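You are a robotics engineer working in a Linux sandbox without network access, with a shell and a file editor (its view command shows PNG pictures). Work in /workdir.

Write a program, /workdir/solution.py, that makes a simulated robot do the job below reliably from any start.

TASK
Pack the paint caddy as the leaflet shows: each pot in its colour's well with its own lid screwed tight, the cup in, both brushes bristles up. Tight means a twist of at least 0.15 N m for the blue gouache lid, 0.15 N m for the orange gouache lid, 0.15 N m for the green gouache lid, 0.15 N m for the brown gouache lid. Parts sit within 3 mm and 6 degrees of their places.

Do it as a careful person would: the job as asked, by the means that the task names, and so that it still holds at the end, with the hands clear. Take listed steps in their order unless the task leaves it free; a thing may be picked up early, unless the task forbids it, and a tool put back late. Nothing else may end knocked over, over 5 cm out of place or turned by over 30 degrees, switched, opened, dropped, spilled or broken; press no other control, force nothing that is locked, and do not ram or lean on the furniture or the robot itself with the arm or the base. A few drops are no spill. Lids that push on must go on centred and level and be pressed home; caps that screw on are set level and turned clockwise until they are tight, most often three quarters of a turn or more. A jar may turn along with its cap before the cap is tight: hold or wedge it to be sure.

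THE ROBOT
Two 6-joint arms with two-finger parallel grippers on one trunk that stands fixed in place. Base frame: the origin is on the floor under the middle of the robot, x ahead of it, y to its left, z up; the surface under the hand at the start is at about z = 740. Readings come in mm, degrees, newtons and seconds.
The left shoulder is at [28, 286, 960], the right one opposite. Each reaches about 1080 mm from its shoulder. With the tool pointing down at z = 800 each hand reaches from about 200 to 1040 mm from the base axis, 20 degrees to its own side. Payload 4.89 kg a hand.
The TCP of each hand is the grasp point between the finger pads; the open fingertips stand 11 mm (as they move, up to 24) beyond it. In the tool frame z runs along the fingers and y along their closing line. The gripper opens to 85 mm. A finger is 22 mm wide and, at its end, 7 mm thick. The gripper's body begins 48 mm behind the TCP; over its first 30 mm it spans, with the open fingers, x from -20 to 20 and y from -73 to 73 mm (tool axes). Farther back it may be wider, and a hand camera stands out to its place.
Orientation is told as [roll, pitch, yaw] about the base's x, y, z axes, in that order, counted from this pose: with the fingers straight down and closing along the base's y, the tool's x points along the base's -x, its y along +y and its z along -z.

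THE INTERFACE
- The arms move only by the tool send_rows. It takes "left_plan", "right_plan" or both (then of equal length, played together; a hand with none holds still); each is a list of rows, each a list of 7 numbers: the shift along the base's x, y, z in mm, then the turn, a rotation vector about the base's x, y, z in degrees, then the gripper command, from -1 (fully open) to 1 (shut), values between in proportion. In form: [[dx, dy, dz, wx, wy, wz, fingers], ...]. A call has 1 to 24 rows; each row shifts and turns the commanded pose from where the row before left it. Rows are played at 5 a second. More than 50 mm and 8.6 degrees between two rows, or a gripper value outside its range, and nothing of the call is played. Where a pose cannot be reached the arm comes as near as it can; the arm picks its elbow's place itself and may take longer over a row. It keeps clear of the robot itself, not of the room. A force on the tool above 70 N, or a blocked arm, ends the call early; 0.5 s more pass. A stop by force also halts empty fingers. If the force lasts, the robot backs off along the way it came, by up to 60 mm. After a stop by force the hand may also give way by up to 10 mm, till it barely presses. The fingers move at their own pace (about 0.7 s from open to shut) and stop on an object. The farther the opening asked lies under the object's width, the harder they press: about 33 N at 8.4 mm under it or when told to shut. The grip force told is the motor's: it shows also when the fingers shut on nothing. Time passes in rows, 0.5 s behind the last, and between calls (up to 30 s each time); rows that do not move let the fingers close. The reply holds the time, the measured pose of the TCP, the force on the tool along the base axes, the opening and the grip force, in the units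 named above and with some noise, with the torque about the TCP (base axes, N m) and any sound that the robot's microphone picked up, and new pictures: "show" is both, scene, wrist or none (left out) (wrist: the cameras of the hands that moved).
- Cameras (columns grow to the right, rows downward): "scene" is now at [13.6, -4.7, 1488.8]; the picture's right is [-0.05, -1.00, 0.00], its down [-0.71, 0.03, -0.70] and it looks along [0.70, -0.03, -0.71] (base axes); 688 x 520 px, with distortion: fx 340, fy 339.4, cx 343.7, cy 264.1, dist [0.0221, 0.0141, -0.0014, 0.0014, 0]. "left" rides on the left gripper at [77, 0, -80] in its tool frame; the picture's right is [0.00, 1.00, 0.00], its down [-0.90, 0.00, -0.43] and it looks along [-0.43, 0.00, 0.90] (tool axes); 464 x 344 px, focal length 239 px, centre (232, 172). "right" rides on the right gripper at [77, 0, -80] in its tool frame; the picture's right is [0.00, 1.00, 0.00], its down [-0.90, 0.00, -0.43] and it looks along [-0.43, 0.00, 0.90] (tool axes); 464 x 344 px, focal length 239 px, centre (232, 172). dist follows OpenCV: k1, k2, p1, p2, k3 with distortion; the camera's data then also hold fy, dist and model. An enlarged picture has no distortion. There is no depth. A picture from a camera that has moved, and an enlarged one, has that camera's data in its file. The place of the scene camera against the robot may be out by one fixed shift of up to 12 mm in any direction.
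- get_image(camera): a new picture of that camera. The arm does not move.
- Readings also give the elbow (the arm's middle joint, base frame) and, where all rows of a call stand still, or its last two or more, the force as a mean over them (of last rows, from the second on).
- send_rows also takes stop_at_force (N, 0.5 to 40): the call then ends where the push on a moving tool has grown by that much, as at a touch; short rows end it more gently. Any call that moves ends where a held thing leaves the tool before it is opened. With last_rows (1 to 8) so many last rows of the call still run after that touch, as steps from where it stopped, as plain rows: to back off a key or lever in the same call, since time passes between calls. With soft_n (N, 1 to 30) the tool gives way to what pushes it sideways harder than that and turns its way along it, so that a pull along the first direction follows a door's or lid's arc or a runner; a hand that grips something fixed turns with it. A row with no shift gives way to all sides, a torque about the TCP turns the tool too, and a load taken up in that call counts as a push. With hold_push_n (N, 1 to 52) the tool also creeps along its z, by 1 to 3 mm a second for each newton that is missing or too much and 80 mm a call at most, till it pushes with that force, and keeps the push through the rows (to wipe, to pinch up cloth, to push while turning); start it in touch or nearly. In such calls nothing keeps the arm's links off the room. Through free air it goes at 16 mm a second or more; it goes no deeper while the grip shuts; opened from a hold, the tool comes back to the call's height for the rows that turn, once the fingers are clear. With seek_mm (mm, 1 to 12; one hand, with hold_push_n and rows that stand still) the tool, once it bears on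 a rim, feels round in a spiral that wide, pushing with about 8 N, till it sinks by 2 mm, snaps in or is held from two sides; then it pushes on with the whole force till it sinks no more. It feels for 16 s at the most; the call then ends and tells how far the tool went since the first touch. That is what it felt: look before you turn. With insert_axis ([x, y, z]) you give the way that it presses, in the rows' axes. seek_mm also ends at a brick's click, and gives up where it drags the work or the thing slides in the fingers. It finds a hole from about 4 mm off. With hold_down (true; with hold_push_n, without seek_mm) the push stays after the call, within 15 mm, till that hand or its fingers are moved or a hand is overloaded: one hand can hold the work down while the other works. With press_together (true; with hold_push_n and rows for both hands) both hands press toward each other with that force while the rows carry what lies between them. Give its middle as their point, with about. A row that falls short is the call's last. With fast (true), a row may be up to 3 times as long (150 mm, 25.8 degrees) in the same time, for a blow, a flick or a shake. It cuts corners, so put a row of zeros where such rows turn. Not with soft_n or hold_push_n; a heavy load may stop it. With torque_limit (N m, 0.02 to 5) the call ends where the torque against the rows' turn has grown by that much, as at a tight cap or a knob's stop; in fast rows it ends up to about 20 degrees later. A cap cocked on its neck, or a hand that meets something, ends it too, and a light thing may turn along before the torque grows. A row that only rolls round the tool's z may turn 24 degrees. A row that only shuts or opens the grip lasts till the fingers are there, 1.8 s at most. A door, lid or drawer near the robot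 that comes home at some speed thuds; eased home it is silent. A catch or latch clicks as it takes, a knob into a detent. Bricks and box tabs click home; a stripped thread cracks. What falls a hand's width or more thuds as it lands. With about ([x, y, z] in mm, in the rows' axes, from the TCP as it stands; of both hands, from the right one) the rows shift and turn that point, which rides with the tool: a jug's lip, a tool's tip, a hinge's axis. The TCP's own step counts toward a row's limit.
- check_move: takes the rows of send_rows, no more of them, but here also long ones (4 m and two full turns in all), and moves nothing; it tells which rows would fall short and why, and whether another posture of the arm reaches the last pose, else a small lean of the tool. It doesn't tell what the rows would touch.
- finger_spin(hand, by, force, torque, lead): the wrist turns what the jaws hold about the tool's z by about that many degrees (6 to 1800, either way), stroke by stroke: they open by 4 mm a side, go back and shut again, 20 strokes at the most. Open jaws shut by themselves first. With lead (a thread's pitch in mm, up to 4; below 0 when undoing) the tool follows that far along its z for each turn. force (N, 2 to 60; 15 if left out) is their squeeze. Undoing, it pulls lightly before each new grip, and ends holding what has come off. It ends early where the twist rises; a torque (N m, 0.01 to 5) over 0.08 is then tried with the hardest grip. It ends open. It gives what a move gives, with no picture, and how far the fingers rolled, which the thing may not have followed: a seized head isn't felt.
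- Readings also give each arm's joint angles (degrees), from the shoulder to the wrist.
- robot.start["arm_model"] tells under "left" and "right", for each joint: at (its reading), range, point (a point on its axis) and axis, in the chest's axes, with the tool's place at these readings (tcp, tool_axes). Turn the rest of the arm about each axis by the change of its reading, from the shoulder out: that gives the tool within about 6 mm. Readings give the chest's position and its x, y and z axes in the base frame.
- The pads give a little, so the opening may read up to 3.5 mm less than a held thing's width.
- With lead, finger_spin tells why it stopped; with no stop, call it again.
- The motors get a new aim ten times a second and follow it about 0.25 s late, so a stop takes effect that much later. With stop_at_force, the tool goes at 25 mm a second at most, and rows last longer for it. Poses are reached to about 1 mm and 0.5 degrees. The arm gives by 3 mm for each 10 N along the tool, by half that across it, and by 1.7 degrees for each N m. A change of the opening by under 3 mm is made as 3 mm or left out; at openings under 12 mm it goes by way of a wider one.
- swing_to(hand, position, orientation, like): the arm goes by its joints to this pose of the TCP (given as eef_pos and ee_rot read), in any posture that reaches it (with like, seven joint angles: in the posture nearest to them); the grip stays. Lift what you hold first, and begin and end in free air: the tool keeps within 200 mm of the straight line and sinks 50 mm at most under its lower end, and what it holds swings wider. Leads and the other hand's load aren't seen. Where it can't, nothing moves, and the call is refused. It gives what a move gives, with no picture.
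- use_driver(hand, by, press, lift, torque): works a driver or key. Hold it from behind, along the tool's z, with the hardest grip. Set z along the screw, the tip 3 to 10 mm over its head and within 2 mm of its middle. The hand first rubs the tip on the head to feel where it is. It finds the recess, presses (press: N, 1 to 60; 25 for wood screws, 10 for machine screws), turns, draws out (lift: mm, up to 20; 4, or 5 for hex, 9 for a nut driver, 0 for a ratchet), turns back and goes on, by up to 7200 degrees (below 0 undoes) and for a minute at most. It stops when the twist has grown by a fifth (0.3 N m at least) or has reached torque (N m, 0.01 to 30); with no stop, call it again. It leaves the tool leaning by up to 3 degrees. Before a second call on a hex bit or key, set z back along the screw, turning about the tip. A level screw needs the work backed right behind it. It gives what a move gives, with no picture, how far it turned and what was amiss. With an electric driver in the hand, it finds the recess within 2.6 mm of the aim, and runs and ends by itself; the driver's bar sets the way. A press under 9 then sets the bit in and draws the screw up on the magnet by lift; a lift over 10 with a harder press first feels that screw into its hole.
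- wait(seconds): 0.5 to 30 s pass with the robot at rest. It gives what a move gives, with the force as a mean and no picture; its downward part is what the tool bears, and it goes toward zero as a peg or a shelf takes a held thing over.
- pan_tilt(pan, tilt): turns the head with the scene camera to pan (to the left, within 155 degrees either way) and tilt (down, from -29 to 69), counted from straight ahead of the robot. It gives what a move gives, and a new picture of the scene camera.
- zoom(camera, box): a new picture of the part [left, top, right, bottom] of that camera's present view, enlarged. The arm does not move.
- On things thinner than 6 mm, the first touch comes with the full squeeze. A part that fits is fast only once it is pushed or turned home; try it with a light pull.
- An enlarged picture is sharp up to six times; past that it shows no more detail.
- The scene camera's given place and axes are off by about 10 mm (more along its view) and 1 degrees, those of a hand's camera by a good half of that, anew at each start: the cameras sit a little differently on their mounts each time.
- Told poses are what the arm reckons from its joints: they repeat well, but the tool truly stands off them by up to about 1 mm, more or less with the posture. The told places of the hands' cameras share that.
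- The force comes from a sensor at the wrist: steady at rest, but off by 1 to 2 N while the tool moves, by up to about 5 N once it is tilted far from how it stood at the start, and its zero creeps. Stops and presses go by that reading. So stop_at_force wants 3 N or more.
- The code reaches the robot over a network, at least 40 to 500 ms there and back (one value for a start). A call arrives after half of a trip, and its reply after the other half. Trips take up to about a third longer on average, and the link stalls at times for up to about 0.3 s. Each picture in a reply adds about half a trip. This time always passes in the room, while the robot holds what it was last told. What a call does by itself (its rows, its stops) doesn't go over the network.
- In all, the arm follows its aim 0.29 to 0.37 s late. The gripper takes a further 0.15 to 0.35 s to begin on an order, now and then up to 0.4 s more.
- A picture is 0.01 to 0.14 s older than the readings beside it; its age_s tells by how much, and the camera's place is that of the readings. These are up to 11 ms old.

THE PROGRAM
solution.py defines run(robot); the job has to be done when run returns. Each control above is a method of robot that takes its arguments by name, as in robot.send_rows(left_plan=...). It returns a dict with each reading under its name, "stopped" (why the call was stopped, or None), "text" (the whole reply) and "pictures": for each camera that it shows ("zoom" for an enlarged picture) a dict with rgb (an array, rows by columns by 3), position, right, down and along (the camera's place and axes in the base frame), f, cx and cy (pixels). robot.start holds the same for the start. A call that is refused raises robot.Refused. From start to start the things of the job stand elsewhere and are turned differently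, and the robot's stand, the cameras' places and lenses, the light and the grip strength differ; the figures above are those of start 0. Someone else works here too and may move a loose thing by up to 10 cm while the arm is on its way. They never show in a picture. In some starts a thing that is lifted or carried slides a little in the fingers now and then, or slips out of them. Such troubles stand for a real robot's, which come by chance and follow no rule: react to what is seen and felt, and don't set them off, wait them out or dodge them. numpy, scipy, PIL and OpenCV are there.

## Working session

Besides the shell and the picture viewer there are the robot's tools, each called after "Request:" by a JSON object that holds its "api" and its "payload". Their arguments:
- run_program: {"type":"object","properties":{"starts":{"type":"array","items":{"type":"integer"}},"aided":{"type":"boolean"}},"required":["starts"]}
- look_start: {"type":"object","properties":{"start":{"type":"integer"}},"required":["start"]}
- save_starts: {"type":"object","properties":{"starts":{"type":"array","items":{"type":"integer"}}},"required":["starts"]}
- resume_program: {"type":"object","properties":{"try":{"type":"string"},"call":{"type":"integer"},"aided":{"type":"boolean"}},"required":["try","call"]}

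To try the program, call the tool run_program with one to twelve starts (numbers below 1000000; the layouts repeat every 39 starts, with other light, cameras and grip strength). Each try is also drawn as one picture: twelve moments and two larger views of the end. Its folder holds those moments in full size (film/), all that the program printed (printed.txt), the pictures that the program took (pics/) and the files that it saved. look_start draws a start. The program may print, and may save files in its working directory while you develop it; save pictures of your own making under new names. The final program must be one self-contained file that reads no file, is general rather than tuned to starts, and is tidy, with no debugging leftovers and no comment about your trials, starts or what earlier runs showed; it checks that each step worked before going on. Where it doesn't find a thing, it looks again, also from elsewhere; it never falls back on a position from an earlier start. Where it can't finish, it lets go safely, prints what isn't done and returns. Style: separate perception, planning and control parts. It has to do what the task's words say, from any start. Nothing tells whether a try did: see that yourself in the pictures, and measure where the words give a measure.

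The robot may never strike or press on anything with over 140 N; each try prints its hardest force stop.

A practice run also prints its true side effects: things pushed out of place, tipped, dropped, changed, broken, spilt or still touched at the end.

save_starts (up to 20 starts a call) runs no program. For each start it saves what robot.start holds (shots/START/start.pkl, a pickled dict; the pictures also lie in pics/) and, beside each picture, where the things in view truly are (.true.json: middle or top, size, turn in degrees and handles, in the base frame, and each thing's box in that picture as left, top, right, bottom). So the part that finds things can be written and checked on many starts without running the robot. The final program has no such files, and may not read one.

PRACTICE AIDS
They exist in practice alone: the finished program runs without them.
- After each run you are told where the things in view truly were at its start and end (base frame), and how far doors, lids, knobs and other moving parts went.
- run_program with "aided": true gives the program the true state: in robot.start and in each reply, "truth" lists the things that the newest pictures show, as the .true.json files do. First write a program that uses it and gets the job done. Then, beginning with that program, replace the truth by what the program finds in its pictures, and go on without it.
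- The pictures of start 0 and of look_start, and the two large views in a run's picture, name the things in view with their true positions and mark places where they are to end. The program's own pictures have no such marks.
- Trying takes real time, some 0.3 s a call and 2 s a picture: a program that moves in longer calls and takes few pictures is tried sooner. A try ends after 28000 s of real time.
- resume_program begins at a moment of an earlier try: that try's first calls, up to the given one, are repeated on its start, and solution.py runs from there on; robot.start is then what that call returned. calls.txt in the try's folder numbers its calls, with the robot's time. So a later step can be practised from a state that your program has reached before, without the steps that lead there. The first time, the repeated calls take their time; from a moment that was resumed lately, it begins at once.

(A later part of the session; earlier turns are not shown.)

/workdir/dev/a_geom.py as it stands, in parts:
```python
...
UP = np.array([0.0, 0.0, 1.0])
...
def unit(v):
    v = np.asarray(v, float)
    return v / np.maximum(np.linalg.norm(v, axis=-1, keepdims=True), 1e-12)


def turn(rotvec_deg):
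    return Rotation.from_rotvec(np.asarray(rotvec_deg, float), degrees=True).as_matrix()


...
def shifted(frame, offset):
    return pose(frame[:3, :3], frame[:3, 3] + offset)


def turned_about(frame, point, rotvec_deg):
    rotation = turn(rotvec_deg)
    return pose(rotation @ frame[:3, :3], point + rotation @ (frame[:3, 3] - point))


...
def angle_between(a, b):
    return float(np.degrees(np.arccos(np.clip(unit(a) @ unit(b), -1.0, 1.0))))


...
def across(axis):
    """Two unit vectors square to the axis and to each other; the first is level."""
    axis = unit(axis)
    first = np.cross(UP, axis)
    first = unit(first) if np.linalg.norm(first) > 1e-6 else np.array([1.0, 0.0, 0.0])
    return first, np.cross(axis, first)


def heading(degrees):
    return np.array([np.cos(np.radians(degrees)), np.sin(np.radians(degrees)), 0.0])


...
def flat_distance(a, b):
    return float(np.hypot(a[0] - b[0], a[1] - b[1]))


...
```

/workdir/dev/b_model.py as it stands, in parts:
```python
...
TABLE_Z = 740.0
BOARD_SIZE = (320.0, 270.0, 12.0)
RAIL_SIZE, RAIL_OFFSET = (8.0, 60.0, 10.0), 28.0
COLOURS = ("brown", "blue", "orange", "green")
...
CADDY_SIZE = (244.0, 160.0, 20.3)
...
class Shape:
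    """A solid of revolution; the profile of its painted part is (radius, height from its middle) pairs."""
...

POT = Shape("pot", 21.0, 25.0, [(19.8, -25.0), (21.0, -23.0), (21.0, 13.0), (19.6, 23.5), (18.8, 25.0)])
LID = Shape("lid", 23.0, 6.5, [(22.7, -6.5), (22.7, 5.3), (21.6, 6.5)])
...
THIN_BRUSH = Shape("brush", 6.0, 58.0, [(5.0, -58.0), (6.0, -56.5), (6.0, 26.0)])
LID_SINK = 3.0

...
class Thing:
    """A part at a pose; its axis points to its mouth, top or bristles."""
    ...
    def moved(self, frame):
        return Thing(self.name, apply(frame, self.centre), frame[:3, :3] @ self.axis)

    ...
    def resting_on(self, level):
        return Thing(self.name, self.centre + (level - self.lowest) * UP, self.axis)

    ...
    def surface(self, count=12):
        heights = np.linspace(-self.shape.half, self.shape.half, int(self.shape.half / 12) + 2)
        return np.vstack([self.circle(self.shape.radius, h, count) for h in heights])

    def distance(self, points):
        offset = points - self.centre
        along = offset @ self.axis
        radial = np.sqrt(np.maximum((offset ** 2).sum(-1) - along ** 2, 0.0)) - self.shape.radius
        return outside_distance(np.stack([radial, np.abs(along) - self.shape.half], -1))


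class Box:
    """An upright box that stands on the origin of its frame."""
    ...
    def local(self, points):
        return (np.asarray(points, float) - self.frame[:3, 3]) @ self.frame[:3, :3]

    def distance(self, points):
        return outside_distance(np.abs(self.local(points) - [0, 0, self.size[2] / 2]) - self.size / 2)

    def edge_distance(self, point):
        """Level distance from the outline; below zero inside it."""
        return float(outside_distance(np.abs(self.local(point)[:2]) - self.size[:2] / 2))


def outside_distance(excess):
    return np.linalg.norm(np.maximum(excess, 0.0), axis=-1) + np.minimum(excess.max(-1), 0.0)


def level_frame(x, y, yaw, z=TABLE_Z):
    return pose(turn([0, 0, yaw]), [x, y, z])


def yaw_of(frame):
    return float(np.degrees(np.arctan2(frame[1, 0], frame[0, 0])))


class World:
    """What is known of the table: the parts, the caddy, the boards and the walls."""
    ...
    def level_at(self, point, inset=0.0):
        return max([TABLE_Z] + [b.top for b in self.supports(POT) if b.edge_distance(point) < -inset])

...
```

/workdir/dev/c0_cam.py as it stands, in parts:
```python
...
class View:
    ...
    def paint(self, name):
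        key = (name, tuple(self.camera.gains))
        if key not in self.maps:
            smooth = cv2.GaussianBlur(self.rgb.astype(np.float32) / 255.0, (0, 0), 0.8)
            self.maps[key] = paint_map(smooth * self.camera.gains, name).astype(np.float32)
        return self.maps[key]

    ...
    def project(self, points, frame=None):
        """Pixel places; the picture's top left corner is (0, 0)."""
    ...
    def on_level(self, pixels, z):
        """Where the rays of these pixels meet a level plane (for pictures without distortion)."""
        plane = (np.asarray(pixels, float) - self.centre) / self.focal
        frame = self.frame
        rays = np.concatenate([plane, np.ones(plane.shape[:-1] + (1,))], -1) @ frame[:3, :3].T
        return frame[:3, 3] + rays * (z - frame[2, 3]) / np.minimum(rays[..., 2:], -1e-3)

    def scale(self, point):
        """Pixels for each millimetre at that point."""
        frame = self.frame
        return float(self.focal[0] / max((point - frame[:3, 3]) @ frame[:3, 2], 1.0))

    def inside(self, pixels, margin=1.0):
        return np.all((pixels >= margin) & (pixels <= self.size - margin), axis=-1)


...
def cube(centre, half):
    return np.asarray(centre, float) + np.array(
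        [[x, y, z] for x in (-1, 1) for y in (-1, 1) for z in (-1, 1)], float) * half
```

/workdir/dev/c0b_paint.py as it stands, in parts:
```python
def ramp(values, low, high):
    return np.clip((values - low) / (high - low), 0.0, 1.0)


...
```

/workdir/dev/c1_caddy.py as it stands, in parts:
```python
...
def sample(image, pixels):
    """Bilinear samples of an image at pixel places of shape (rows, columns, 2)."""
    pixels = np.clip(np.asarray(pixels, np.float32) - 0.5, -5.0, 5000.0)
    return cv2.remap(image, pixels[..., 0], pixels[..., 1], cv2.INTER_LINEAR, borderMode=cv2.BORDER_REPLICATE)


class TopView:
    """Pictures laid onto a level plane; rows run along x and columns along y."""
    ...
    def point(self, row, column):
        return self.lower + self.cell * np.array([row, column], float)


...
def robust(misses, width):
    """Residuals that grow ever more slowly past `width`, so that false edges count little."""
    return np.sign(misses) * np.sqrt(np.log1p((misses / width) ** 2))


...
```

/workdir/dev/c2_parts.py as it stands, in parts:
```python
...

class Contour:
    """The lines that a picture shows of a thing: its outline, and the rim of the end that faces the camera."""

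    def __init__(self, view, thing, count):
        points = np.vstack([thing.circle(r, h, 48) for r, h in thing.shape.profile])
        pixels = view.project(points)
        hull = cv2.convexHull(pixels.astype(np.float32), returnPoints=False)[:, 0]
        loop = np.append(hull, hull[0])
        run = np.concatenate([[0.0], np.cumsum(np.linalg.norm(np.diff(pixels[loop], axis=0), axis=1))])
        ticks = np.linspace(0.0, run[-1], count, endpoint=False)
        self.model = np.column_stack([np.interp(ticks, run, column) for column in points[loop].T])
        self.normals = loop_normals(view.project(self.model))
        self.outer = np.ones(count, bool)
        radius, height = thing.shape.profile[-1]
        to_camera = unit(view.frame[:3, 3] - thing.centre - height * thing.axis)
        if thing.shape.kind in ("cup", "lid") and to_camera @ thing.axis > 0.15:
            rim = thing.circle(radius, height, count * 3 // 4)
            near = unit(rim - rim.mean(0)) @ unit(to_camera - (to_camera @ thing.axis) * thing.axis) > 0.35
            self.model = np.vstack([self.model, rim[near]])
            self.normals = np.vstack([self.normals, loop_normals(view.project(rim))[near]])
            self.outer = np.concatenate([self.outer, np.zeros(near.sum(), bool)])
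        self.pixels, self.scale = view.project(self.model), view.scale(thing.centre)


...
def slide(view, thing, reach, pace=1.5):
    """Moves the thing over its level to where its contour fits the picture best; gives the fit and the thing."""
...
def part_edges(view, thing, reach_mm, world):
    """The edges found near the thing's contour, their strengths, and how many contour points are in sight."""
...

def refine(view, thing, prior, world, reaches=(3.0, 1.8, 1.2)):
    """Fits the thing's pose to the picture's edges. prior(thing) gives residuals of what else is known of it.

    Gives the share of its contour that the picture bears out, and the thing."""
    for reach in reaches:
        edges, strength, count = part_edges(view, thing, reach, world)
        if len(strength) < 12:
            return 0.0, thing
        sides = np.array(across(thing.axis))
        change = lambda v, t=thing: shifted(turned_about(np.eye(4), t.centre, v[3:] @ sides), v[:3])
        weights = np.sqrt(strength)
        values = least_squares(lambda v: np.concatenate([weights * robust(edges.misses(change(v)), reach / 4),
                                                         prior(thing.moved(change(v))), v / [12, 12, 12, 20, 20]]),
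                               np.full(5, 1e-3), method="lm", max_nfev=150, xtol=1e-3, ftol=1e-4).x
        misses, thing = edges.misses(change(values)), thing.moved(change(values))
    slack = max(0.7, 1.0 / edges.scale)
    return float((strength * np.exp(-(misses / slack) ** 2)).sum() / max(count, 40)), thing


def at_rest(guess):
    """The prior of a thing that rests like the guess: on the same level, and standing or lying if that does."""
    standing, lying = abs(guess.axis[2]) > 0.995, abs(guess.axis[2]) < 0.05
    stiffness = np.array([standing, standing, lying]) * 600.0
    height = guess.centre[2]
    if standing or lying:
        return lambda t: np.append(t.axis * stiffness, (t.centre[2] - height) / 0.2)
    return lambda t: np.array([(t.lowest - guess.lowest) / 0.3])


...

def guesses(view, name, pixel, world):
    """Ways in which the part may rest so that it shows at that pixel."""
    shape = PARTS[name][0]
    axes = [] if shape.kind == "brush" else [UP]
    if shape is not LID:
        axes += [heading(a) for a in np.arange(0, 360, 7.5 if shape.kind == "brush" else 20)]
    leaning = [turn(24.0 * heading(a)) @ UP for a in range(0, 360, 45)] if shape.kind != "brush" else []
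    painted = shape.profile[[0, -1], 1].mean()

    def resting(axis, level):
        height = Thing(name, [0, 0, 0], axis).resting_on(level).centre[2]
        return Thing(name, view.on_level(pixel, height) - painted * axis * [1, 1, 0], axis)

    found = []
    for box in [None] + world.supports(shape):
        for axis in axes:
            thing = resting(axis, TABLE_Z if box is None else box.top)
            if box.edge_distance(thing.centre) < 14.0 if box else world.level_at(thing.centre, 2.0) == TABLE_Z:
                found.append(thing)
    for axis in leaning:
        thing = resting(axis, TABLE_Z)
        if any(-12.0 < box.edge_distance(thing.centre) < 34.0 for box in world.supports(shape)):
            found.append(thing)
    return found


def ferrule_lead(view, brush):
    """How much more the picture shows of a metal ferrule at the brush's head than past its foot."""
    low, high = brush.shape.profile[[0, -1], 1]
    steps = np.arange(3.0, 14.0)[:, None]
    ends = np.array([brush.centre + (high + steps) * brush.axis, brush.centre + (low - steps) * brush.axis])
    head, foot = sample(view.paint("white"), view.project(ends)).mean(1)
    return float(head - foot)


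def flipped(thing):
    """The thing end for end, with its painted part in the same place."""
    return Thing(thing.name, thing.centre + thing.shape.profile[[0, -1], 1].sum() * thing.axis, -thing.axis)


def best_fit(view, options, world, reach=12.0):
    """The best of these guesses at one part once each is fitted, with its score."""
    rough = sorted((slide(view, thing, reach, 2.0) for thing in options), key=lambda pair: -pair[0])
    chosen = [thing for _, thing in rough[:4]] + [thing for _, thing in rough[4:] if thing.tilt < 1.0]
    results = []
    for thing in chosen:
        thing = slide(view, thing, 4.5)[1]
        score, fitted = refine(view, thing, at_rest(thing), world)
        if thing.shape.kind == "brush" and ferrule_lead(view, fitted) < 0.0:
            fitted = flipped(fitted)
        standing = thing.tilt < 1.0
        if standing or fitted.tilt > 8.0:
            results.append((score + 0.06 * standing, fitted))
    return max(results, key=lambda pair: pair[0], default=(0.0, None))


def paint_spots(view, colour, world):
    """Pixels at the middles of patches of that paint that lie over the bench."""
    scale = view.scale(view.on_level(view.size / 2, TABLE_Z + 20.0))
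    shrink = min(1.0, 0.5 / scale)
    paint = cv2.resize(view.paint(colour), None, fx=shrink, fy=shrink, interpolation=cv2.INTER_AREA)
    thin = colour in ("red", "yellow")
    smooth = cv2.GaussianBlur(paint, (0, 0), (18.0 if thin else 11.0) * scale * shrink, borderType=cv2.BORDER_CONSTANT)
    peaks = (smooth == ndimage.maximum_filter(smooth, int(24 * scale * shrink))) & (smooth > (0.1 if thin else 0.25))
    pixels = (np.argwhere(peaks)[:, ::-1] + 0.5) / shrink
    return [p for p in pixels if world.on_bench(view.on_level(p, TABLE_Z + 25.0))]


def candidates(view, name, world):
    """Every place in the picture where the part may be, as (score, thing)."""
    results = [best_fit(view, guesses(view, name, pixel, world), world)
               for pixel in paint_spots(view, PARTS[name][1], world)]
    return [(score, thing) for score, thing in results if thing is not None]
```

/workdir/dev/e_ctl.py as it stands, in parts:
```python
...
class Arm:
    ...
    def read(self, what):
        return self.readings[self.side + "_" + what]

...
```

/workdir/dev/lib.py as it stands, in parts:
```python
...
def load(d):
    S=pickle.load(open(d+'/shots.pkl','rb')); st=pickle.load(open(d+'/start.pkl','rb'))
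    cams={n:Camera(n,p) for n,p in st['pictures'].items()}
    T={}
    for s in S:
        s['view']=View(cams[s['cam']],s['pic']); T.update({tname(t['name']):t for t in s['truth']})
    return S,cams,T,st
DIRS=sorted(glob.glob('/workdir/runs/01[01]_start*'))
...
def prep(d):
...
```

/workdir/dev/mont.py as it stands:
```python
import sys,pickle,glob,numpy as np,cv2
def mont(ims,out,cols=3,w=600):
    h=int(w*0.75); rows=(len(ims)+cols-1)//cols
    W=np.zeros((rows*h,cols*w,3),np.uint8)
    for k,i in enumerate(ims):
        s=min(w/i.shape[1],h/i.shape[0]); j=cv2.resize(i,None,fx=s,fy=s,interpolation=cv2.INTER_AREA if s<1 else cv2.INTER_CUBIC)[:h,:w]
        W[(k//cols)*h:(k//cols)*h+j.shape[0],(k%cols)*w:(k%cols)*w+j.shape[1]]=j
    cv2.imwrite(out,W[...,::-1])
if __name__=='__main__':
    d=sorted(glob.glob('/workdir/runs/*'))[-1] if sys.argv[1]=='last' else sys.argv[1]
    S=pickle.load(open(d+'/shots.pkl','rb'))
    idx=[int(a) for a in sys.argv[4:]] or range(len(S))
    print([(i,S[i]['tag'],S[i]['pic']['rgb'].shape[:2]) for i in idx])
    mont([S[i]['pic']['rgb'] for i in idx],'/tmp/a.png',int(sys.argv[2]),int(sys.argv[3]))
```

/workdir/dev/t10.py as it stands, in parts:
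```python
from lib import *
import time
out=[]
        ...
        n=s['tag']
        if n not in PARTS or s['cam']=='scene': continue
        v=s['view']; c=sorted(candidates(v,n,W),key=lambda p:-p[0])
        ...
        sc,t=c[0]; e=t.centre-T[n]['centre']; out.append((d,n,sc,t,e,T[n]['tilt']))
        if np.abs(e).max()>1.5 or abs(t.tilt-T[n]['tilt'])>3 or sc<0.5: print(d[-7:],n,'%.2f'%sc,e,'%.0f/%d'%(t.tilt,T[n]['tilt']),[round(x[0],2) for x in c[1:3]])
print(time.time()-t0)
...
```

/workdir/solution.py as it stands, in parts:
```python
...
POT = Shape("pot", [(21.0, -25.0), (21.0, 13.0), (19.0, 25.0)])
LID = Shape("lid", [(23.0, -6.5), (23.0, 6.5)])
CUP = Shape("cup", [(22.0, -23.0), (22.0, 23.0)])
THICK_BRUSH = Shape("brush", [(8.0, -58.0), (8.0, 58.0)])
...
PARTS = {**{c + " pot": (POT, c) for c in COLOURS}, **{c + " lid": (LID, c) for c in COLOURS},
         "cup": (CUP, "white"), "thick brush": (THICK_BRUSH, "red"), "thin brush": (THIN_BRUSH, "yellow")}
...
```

View /tmp/a.png

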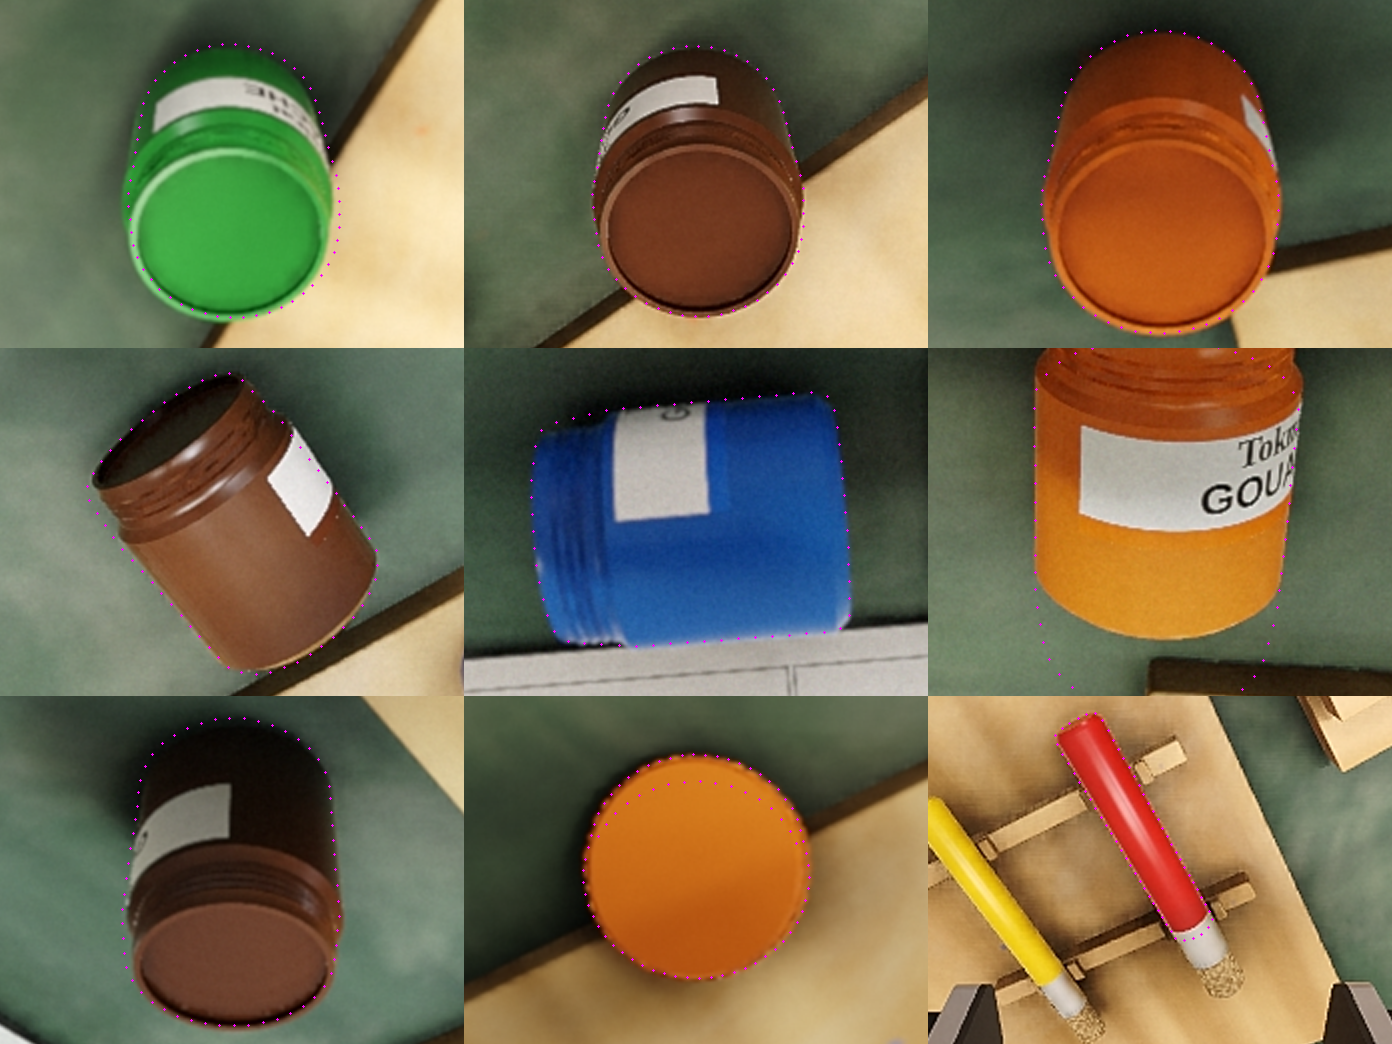

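```bash
cd /workdir/dev; sed -i 's/if thing.shape.kind in ("cup", "lid") and to_camera/if thing.shape.kind != "brush" and to_camera/' c2_parts.py; cat > t12.py <<'E'
from lib import *
F={(x[0],x[1]):x for x in pickle.load(open('/tmp/fits.pkl','rb'))}
kind=sys.argv[1]; items=[]
for d in DIRS:
    S,cams,T,W=prep(d); W.boards=[]; W.caddy=None
    for s in S:
        n=s['tag']
        if n in PARTS and kind in n and s['cam']!='scene':
            t=Thing(n,T[n]['centre'],UP if T[n]['tilt']<45 else [1,0,0])
            if kind=='lid' and T[n]['tilt']==0: t=t.resting_on(740 if t.centre[2]<750 else 752)
            if not(T[n]['tilt']==0 or 'brush' in n):
                if np.abs(F[d,n][4]).max()>2 or T[n]['tilt']<80: continue
                t=F[d,n][3]
            items.append((s['view'],t,W,np.array(T[n]['centre'])))
    del S
sh={'pot':POT,'lid':LID,'cup':CUP,'brush':THICK_BRUSH}[kind]
def ev(show=False):
    R=[refine(v,t,at_rest(t),W,(2.0,1.2)) for v,t,W,c in items]
    if show:
        E=np.array([(r[1].centre-c)@v.hand.tool[:3,:3] for r,(v,t,W,c) in zip(R,items)]); print('n',len(R),'score',np.percentile([r[0] for r in R],[0,10,50,90]),'bias(tool)',E.mean(0),'sd',E.std(0))
    return np.mean([r[0] for r in R])
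best=ev(True)
for step in (0.6,0.3,0.3,0.15):
    for i in range(len(sh.profile)):
        for j in (0,1):
            for sg in (1,-1):
                ok=False
                while True:
                    k=step*(1 if j==0 or i in(0,len(sh.profile)-1) else 2); sh.profile[i,j]+=sg*k; e=ev()
                    if e>best+1e-3: best=e; ok=True
                    else: sh.profile[i,j]-=sg*k; break
                if ok: break
print(kind,sh.profile.round(2).tolist()); ev(True)
E
export OMP_NUM_THREADS=1 OPENBLAS_NUM_THREADS=1; (python3 t12.py pot > /tmp/p.txt &  for k in lid cup brush; do python3 t12.py $k; done; wait); cat /tmp/p.txt
```

```text
n 40 score [0.52 0.59 0.65 0.74] bias(tool) [-0.22 -0.02 -0.49] sd [0.39 0.37 0.14]
lid [[22.7, -6.65], [22.85, 5.0], [21.3, 6.2]]
n 40 score [0.55 0.6  0.66 0.77] bias(tool) [-0.16 -0.02 -0.53] sd [0.41 0.36 0.14]
n 13 score [0.78 0.79 0.82 0.86] bias(tool) [ 0.    0.16 -0.3 ] sd [0.36 0.45 0.34]
cup [[20.3, -23.6], [22.0, -20.0], [22.15, 23.0]]
n 13 score [0.82 0.82 0.84 0.9 ] bias(tool) [ 0.04  0.14 -0.14] sd [0.37 0.46 0.3 ]
n 14 score [0.44 0.45 0.62 0.72] bias(tool) [-0.88 -0.24  0.07] sd [0.7  0.62 0.05]
brush [[6.8, -57.4], [7.4, -55.9], [8.0, 21.8]]
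n 14 score [0.64 0.65 0.71 0.78] bias(tool) [ 0.18 -0.1   0.02] sd [0.39 0.37 0.08]
n 55 score [0.33 0.4  0.55 0.68] bias(tool) [-0.22  0.16  0.28] sd [0.54 0.59 0.18]
pot [[19.2, -25.0], [21.0, -21.8], [20.85, 13.0], [18.7, 23.5], [18.5, 25.0]]
n 55 score [0.43 0.49 0.61 0.7 ] bias(tool) [ 0.12  0.17 -0.03] sd [0.55 0.58 0.24]
```

```bash
cd /workdir/dev; python3 - <<'E'
s=open('b_model.py').read()
a=s.index('POT = Shape'); b=s.index('LID_SINK = 3.0')
s=s[:a]+'''POT = Shape("pot", 21.0, 25.0, [(19.2, -25.0), (21.0, -22.0), (20.9, 13.0), (18.5, 25.0)])
LID = Shape("lid", 23.0, 6.5, [(22.7, -6.5), (22.8, 5.1), (21.3, 6.3)])
CUP = Shape("cup", 22.0, 23.0, [(20.3, -23.3), (22.0, -20.5), (22.1, 23.0)])
THICK_BRUSH = Shape("brush", 8.0, 58.0, [(6.6, -57.6), (7.4, -56.0), (8.0, 22.0)])
THIN_BRUSH = Shape("brush", 6.0, 58.0, [(4.9, -57.6), (5.5, -56.0), (6.0, 22.0)])
'''+s[b:]
open('b_model.py','w').write(s)
s=open('c2_parts.py').read()
a=s.index('def guesses'); b=s.index('def ferrule_lead')
s=s[:a]+'''def guesses(view, name, pixel, world):
    """Ways in which the part may rest so that it shows at that pixel: standing, lying or leaning on an edge."""
    shape = PARTS[name][0]
    axes = [] if shape.kind == "brush" else [UP]
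    if shape is not LID:
        axes += [heading(a) for a in np.arange(0, 360, 7.5 if shape.kind == "brush" else 20)]
    painted = shape.profile[[0, -1], 1].mean()

    def resting(axis, level):
        height = Thing(name, [0, 0, 0], axis).resting_on(level).centre[2]
        return Thing(name, view.on_level(pixel, height) - painted * axis * [1, 1, 0], axis)

    found = [t for t in (resting(axis, TABLE_Z) for axis in axes) if world.level_at(t.centre, 6.0) == TABLE_Z]
    for box in world.supports(shape):
        found += [t for t in (resting(axis, box.top) for axis in axes) if box.edge_distance(t.centre) < 16.0]
        middle = resting(UP, TABLE_Z + 8.0).centre
        if shape.kind != "brush" and -16.0 < box.edge_distance(middle) < 40.0:
            found += [resting(turn(tilt * np.cross(UP, box.outward(middle))) @ UP, TABLE_Z) for tilt in (19.0, 28.0)]
    return found


def unlikeliness(thing, world):
    """What a fit's score loses where the thing could hardly rest that way."""
    supports = world.supports(thing.shape)
    level = thing.lowest
    sunk = any(box.top > level + 3.0 and box.distance(thing.surface()).min() < -5.0 for box in world.supports(POT))
    if thing.tilt < 5.0 or thing.tilt > 85.0:
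        borne = level < TABLE_Z + 3.0 or any(abs(box.top - level) < 3.0 and box.edge_distance(thing.centre) < 4.0
                                             for box in supports)
        return 0.04 * (thing.tilt > 85.0) + 0.2 * (sunk or not borne)
    foot = thing.centre - thing.shape.half * thing.axis
    leaning = any(abs(box.edge_distance(foot)) < thing.shape.radius
                  and angle_between(box.outward(foot), thing.axis * [1, 1, 0]) < 40.0 for box in supports)
    return 0.03 + 0.2 * (sunk or not leaning)


'''+s[b:]
a=s.index('def best_fit'); b=s.index('def paint_spots')
s=s[:a]+'''def best_fit(view, options, world, reach=20.0):
    """The best of these guesses at one part once each is fitted, with its score."""
    rough = [thing for _, thing in sorted((slide(view, t, reach, 2.0) for t in options), key=lambda pair: -pair[0])]
    lying = [t for t in rough if t.tilt > 85.0][:4]
    results = []
    for thing in [t for t in rough if t.tilt <= 85.0] + lying + [flipped(t) for t in lying[:1]]:
        thing = slide(view, thing, 6.0)[1]
        score, thing = refine(view, thing, at_rest(thing), world)
        if thing.shape.kind == "brush" and ferrule_lead(view, thing) < 0.0:
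            thing = flipped(thing)
        results.append((score - unlikeliness(thing, world), thing))
    return max(results, key=lambda pair: pair[0], default=(0.0, None))


'''+s[b:]
open('c2_parts.py','w').write(s)
s=open('b_model.py').read()
s=s.replace('''        return float(outside_distance(np.abs(self.local(point)[:2]) - self.size[:2] / 2))
''','''        return float(outside_distance(np.abs(self.local(point)[:2]) - self.size[:2] / 2))

    def outward(self, point):
        """The level direction that leads away from the box's nearest edge."""
        return unit([self.edge_distance(point + step) - self.edge_distance(point - step) for step in np.eye(3)])
''')
open('b_model.py','w').write(s)
E
sed -i "s/or sc<0.5:/or sc<0.4:/; s/ or s\['cam'\]=='scene': continue/ or (s['cam']=='scene')!=(sys.argv[1]=='scene'): continue/" t10.py; export OMP_NUM_THREADS=1; python3 t10.py hand
```

```text
_start2 thick brush 0.65 [ 7.07 -2.58 -9.91] 90/90 []
start15 green lid 0.49 [-1.66  0.09  0.33] 18/17 []
start28 brown pot 0.51 [ 0.26  1.5  -0.3 ] 0/0 [0.3]
_start5 brown pot 0.65 [ 4.56 -0.63  6.67] 34/0 []
1.1170601844787598
pot 56 [0.43 0.49 0.62 0.7 ] [ 0.01  0.12 -0.  ] [0.85 1.01 0.31]
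lid 55 [0.49 0.6  0.65 0.76] [ 0.03 -0.02  0.54] [0.7  0.63 0.77]
cup 14 [0.81 0.82 0.84 0.85] [0.07 0.22 0.12] [0.82 0.74 0.55]
brush 14 [0.6  0.61 0.67 0.73] [ 0.08 -0.25 -0.03] [0.92 0.87 0.14]
```

```bash
cd /workdir/dev; cat > t13.py <<'E'
from lib import *
gx,gy=np.meshgrid(np.arange(-70,70,0.25),np.arange(45,-105,-0.25))
acc={z:[np.zeros(gx.shape+(3,)),np.zeros(gx.shape+(1,))] for z in (762,767)}
for d in DIRS:
    S,cams,T,W=prep(d)
    for s in S:
        if s['tag']!='thick brush' or s['cam']=='scene': continue
        v=s['view']; c=T['thick brush']['centre']
        for z in acc:
            p=v.project(np.dstack([gx+c[0],gy+c[1],np.full(gx.shape,z)]))
            im=sample(v.rgb.astype(np.float32),p); m=v.inside(p)[...,None]; acc[z][0]+=im*m; acc[z][1]+=m
ims=[(a/np.maximum(b,1)).astype(np.uint8) for a,b in acc.values()]
for im in ims:
    for x in range(-60,61,10): cv2.putText(im,str(x),(int((x+70)*4)-10,15),0,0.4,(0,0,255)); cv2.line(im,(int((x+70)*4),20),(int((x+70)*4),30),(0,0,255))
    for y in range(-100,41,10): cv2.putText(im,str(y),(0,int((45-y)*4)+4),0,0.4,(0,0,255))
cv2.imwrite('/tmp/a.png',np.hstack(ims)[...,::-1])
E
python3 t13.py
```

```text
(no output)
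```

View /tmp/a.png

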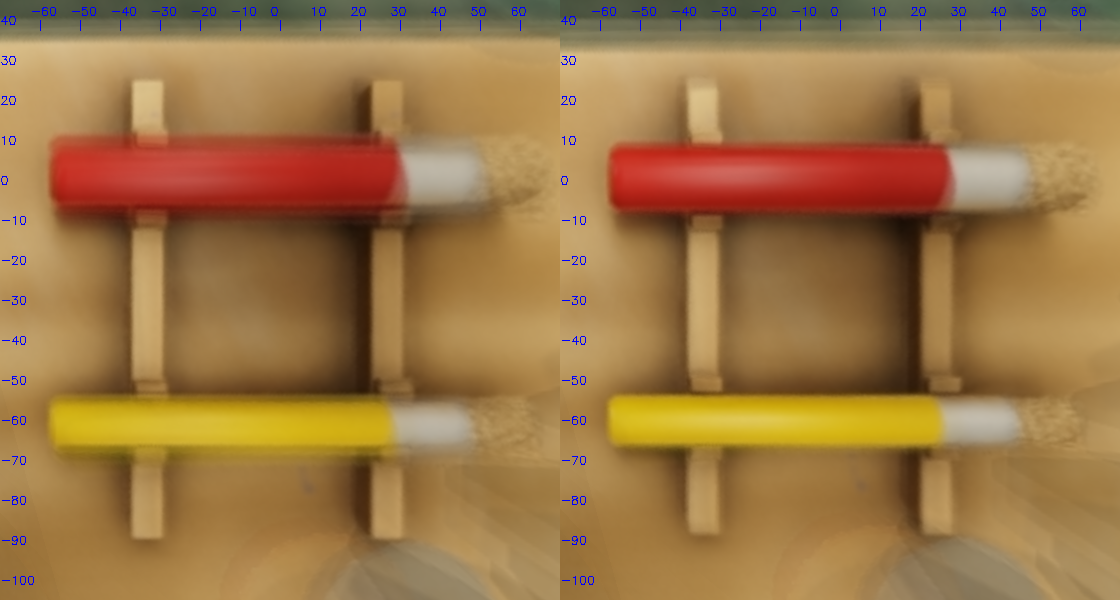

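```bash
cd /workdir/dev; python3 - <<'E'
s=open('b_model.py').read()
s=s.replace('RAIL_SIZE, RAIL_OFFSET = (8.0, 60.0, 10.0), 28.0','RAIL_SIZE, STOP_SIZE, RAIL_OFFSETS = (8.0, 62.0, 10.0), (8.0, 24.0, 16.0), (-33.0, 27.0)')
open('b_model.py','w').write(s)
s=open('c2_parts.py').read()
a=s.index('def refine'); b=s.index('def at_rest')
s=s[:a]+'''def refine(views, thing, prior, world, reaches=(3.0, 1.8, 1.2)):
    """Fits the thing's pose to the pictures' edges. prior(thing) gives residuals of what else is known of it.

    Gives the share of its contour that the pictures bear out, and the thing."""
    for reach in reaches:
        found = [part_edges(view, thing, reach, world) for view in views]
        strength = np.concatenate([f[1] for f in found])
        if len(strength) < 12:
            return 0.0, thing
        sides, weights = np.array(across(thing.axis)), np.sqrt(strength)
        change = lambda v, t=thing: shifted(turned_about(np.eye(4), t.centre, v[3:] @ sides), v[:3])
        misses = lambda frame: np.concatenate([f[0].misses(frame) for f in found])

        def residuals(values):
            frame = change(values)
            return np.concatenate([weights * robust(misses(frame), reach / 4), prior(thing.moved(frame)),
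                                   values / [12, 12, 12, 20, 20]])

        frame = change(least_squares(residuals, np.full(5, 1e-3), method="lm", max_nfev=150, xtol=1e-3, ftol=1e-4).x)
        left, thing = misses(frame), thing.moved(frame)
    slack = max(0.7, 1.0 / found[0][0].scale)
    return float((strength * np.exp(-(left / slack) ** 2)).sum() / max(sum(f[2] for f in found), 40)), thing


'''+s[b:]
s=s.replace('def best_fit(view, options, world, reach=20.0):\n    """The best of these guesses at one part once each is fitted, with its score."""\n','def best_fit(views, options, world, reach=20.0):\n    """The best of these guesses at one part once each is fitted, with its score."""\n    view = views[0]\n')
s=s.replace('''        score, thing = refine(view, thing, at_rest(thing), world)
''','''        score, thing = refine(views, thing, at_rest(thing), world)
''')
s=s.replace('best_fit(view, guesses(','best_fit([view], guesses(')
s+='''

def pick_out(found, world):
    """From (score, thing) pairs, the best one of each part, such that no two take the same room."""
    chosen = {}
    for score, thing in sorted(found, key=lambda pair: -pair[0]):
        others = [t for n, t in {**world.things, **chosen}.items() if n != thing.name]
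        core = thing.centre + np.linspace(-0.7, 0.7, 5)[:, None] * thing.shape.half * thing.axis
        if thing.name not in chosen and score > LEAST_SCORE[thing.shape.kind] and all(
                t.distance(core).min() > min(0.4 * thing.shape.radius, 0.2 * thing.shape.half) for t in others):
            chosen[thing.name] = thing
    return chosen
'''
s=s.replace('class Contour:','LEAST_SCORE = {"pot": 0.25, "lid": 0.3, "cup": 0.45, "brush": 0.3}\n\n\nclass Contour:')
open('c2_parts.py','w').write(s)
E
cat > c3_bench.py <<'E'


# ======================================================================================
# Perception: the bench
# ======================================================================================

BENCH_LOWER, BENCH_UPPER = np.array([250.0, -900.0]), np.array([1400.0, 650.0])


def largest_patch(mask):
    labels, count = ndimage.label(mask)
    return labels == 1 + np.argmax(np.bincount(labels.ravel())[1:]) if count else mask


def measure_bench(view, world):
    """Sets where the table's free top ends: at its front edge, at the leaflet and at the wall on the right."""
    top = TopView(BENCH_LOWER, BENCH_UPPER, 4.0)
    table = top.lay([view], TABLE_Z, lambda v: v.paint("table")) > 0.5
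    wood = top.lay([view], TABLE_Z, lambda v: v.paint("wood") * ramp(v.tone.min(-1) / v.tone.max(-1), 0.95, 0.92)) > 0.5
    solid = lambda mask: largest_patch(ndimage.binary_opening(ndimage.binary_closing(mask), iterations=2))
    x, y = top.grid[..., 0], top.grid[..., 1]
    middle = np.abs(y[0] - world.caddy[1, 3]) < 400.0
    world.front_edge = float(np.median(np.where(solid(table), x, np.inf).min(0)[middle]))
    bench = solid((table | wood) & (x > world.front_edge))
    world.far_wall = max(float(np.percentile(np.where(bench, x, 0.0).max(0)[middle], 25)) - 8.0, world.caddy[0, 3] + 120.0)
    rows = (x[:, 0] > world.front_edge + 40.0) & (x[:, 0] < world.far_wall)
    world.right_wall = float(np.median(np.where(solid(table), y, np.inf).min(1)[rows]))


def find_boards(views, world):
    """The two wooden boards beside the caddy."""
    top = TopView([world.front_edge, world.right_wall], [world.far_wall + 120.0, BENCH_UPPER[1]], 2.0)
    level = TABLE_Z + BOARD_SIZE[2]
    bright = np.median(np.concatenate([v.tone[..., 0][v.paint("wood") > 0.9] for v in views]))
    wood = top.lay(views, level, lambda v: v.paint("wood") * ramp(v.tone[..., 0] / bright, 0.7, 0.82))
    table = top.lay(views, level, lambda v: v.paint("table"))
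    points = np.dstack([top.grid, np.full(wood.shape, level)])
    evidence = (wood - table) * (Box(world.caddy, CADDY_SIZE).distance(points) > 8.0)
    reach = np.stack(np.meshgrid(*[np.arange(-110, 111) * top.cell] * 2, [1.0], indexing="ij"), -1)[:, :, 0]
    boards = []
    for side in (1.0, -1.0):
        best = (0.25, None)
        for yaw in np.arange(-8.0, 8.1, 1.0):
            depth = outside_distance(np.abs(reach @ turn([0, 0, yaw]))[..., :2] - np.array(BOARD_SIZE[:2]) / 2)
            kernel = (np.clip(-depth, -1.0, 1.0) * (np.abs(depth) < 20.0)).astype(np.float32)
            fit = cv2.filter2D(evidence.astype(np.float32), -1, kernel / np.abs(kernel).sum(), borderType=cv2.BORDER_CONSTANT)
            fit *= side * (top.grid[..., 1] - world.caddy[1, 3]) > 120.0
            row, column = np.unravel_index(np.argmax(fit), fit.shape)
            if fit[row, column] > best[0]:
                best = (fit[row, column], Box(level_frame(*top.point(row, column), yaw), BOARD_SIZE))
        boards += [best[1]] if best[1] else []
    return boards


def rack_under(brush):
    """The rails and stops that carry a brush which lies on the rack."""
    yaw = np.degrees(np.arctan2(brush.axis[1], brush.axis[0]))
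    frames = [level_frame(*(brush.centre + offset * brush.axis)[:2], yaw, TABLE_Z + BOARD_SIZE[2]) for offset in RAIL_OFFSETS]
    return [Box(frame, size) for frame in frames for size in (RAIL_SIZE, STOP_SIZE)]
E
cat > t14.py <<'E'
from lib import *
import time
sc={}
for d in DIRS[int(sys.argv[1])::2]:
    S,cams,T,W0=prep(d); t0=time.time()
    W=World(); W.caddy=W0.caddy; tiles=[s['view'] for s in S if s['tag']=='tile']; zs=[s['view'] for s in S if s['cam']=='scene' and s['tag'] not in('whole',)]
    measure_bench(S[0]['view'],W); W.boards=find_boards(tiles,W)
    be=[np.append(b.frame[:2,3]-min(W0.boards,key=lambda q:flat_distance(q.frame[:3,3],b.frame[:3,3])).frame[:2,3],yaw_of(b.frame)) for b in W.boards]
    print(d[-7:],'far %.0f right %.0f front %.0f'%(W.far_wall-T['paint caddy leaflet']['centre'][0],W.right_wall-T['thick brush']['centre'][1],W.front_edge-T['thick brush']['centre'][0]),*be,'%.1fs'%(time.time()-t0))
    found=[]
    for n,(sh,col) in PARTS.items():
        pts=[]
        for v in tiles:
            for p in paint_spots(v,col,W):
                q=v.on_level(p,765)
                if all(flat_distance(q,r)>12 for r in pts): pts.append(q)
        for q in pts:
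            v=max(zs,key=lambda v:(v.inside(v.project(cube(q,45))).all(),v.scale(q)))
            r=best_fit([v],guesses(v,n,v.project(q),W),W)
            if r[1]: found.append(r)
    ch=pick_out(found,W)
    for n in PARTS:
        if n not in ch: print('   MISSING',n); continue
        t=ch[n]; e=t.centre-T[n]['centre']; s_=[f[0] for f in found if f[1] is t][0]
        oth=max([f[0] for f in found if f[1].name==n and flat_distance(f[1].centre,T[n]['centre'])>30],default=0); sc.setdefault(t.shape.kind,[]).append((s_,oth,*e))
        if np.abs(e).max()>4 or abs(t.tilt-T[n]['tilt'])>6 or s_-oth<0.1: print('   ',n,'%.2f/%.2f'%(s_,oth),e,'%.0f/%d'%(t.tilt,T[n]['tilt']))
print(time.time()-t0)
for k,v in sc.items(): v=np.array(v); print(k,np.percentile(v[:,0],[0,10,50]),np.percentile(v[:,1],[50,90,100]),v[:,2:].std(0))
E
export OMP_NUM_THREADS=1; python3 t14.py 0 > /tmp/p.txt & python3 t14.py 1; wait; cat /tmp/p.txt
```

```text
_start2 far 64 right -411 front -445 [-1.  0.  0.] [-1.  2.  0.] 0.6s
start15 far -102 right -413 front -447 [ 0. -2.  1.] [-3.  0.  0.] 0.4s
start28 far -103 right -411 front -445 [-1.  0.  0.] [-1.  2.  0.] 0.5s
_start3 far -101 right -411 front -445 [ 1. -1.  0.] [-3.  0.  0.] 0.5s
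    thick brush 0.68/0.00 [12.35 -3.93 -9.98] 90/90
start36 far -99 right -409 front -447 [-1. -2.  2.] [-1.  2.  0.] 0.5s
_start5 far -100 right -411 front -445 [-1.  1.  0.] [-1.  2.  0.] 0.5s
    brown pot 0.52/0.48 [-0.44 -0.24 -0.06] 0/0
    thick brush 0.66/0.00 [13.39 -2.52 -9.98] 90/90
_start8 far -103 right -411 front -447 [-2.  0. -4.] [-1.  2.  0.] 0.5s
3.2804806232452393
pot [0.37 0.47 0.59] [0.22 0.27 0.48] [0.92 0.68 0.05]
lid [0.42 0.58 0.66] [0.39 0.47 0.53] [1.16 0.64 0.25]
cup [0.74 0.75 0.79] [0.51 0.53 0.55] [1.01 0.77 0.21]
brush [0.54 0.58 0.65] [0. 0. 0.] [4.59 1.54 3.49]
start11 far 64 right -407 front -445 [-3.  0.  0.] [-1.  2.  0.] 0.6s
    thick brush 0.72/0.00 [11.89 -2.3  -9.97] 90/90
start14 far -100 right -413 front -445 [-1.  0.  0.] [-3.  0.  0.] 0.5s
    thick brush 0.67/0.00 [12.31 -4.34 -9.99] 90/90
start19 far -100 right -411 front -447 [-3. -2.  0.] [-3.  2. -1.] 0.5s
    thick brush 0.69/0.00 [13.03 -3.31 -9.98] 90/90
start29 far -103 right -413 front -447 [-3.  0.  0.] [-1.  2.  0.] 0.4s
    thick brush 0.68/0.00 [14.88 -1.78 -9.97] 90/90
start32 far -94 right -411 front -445 [1. 0. 0.] [-1.  2.  0.] 0.5s
    thick brush 0.69/0.00 [11.62 -3.45 -9.98] 90/90
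    thin brush 0.57/0.00 [ 9.38 -3.85 -9.99] 90/90
start37 far -102 right -410 front -415 [-3.  0.  0.] [1. 1. 4.] 0.4s
    brown pot 0.45/0.41 [ 0.83  1.25 -0.01] 0/0
start50 far -100 right -411 front -445 [-1.  0.  0.] [-3.  2.  0.] 0.5s
    thick brush 0.70/0.00 [11.13 -3.07 -9.96] 90/90
    thin brush 0.61/0.00 [ 9.01 -3.44 -9.98] 90/90
3.8028101921081543
pot [0.39 0.46 0.52] [0.23 0.27 0.51] [0.88 0.46 0.05]
lid [0.51 0.56 0.63] [0.36 0.39 0.43] [1.42 0.66 0.23]
cup [0.69 0.69 0.75] [0.44 0.5  0.52] [1.03 0.58 0.06]
brush [0.56 0.57 0.67] [0.   0.   0.07] [6.25 2.14 4.94]
```

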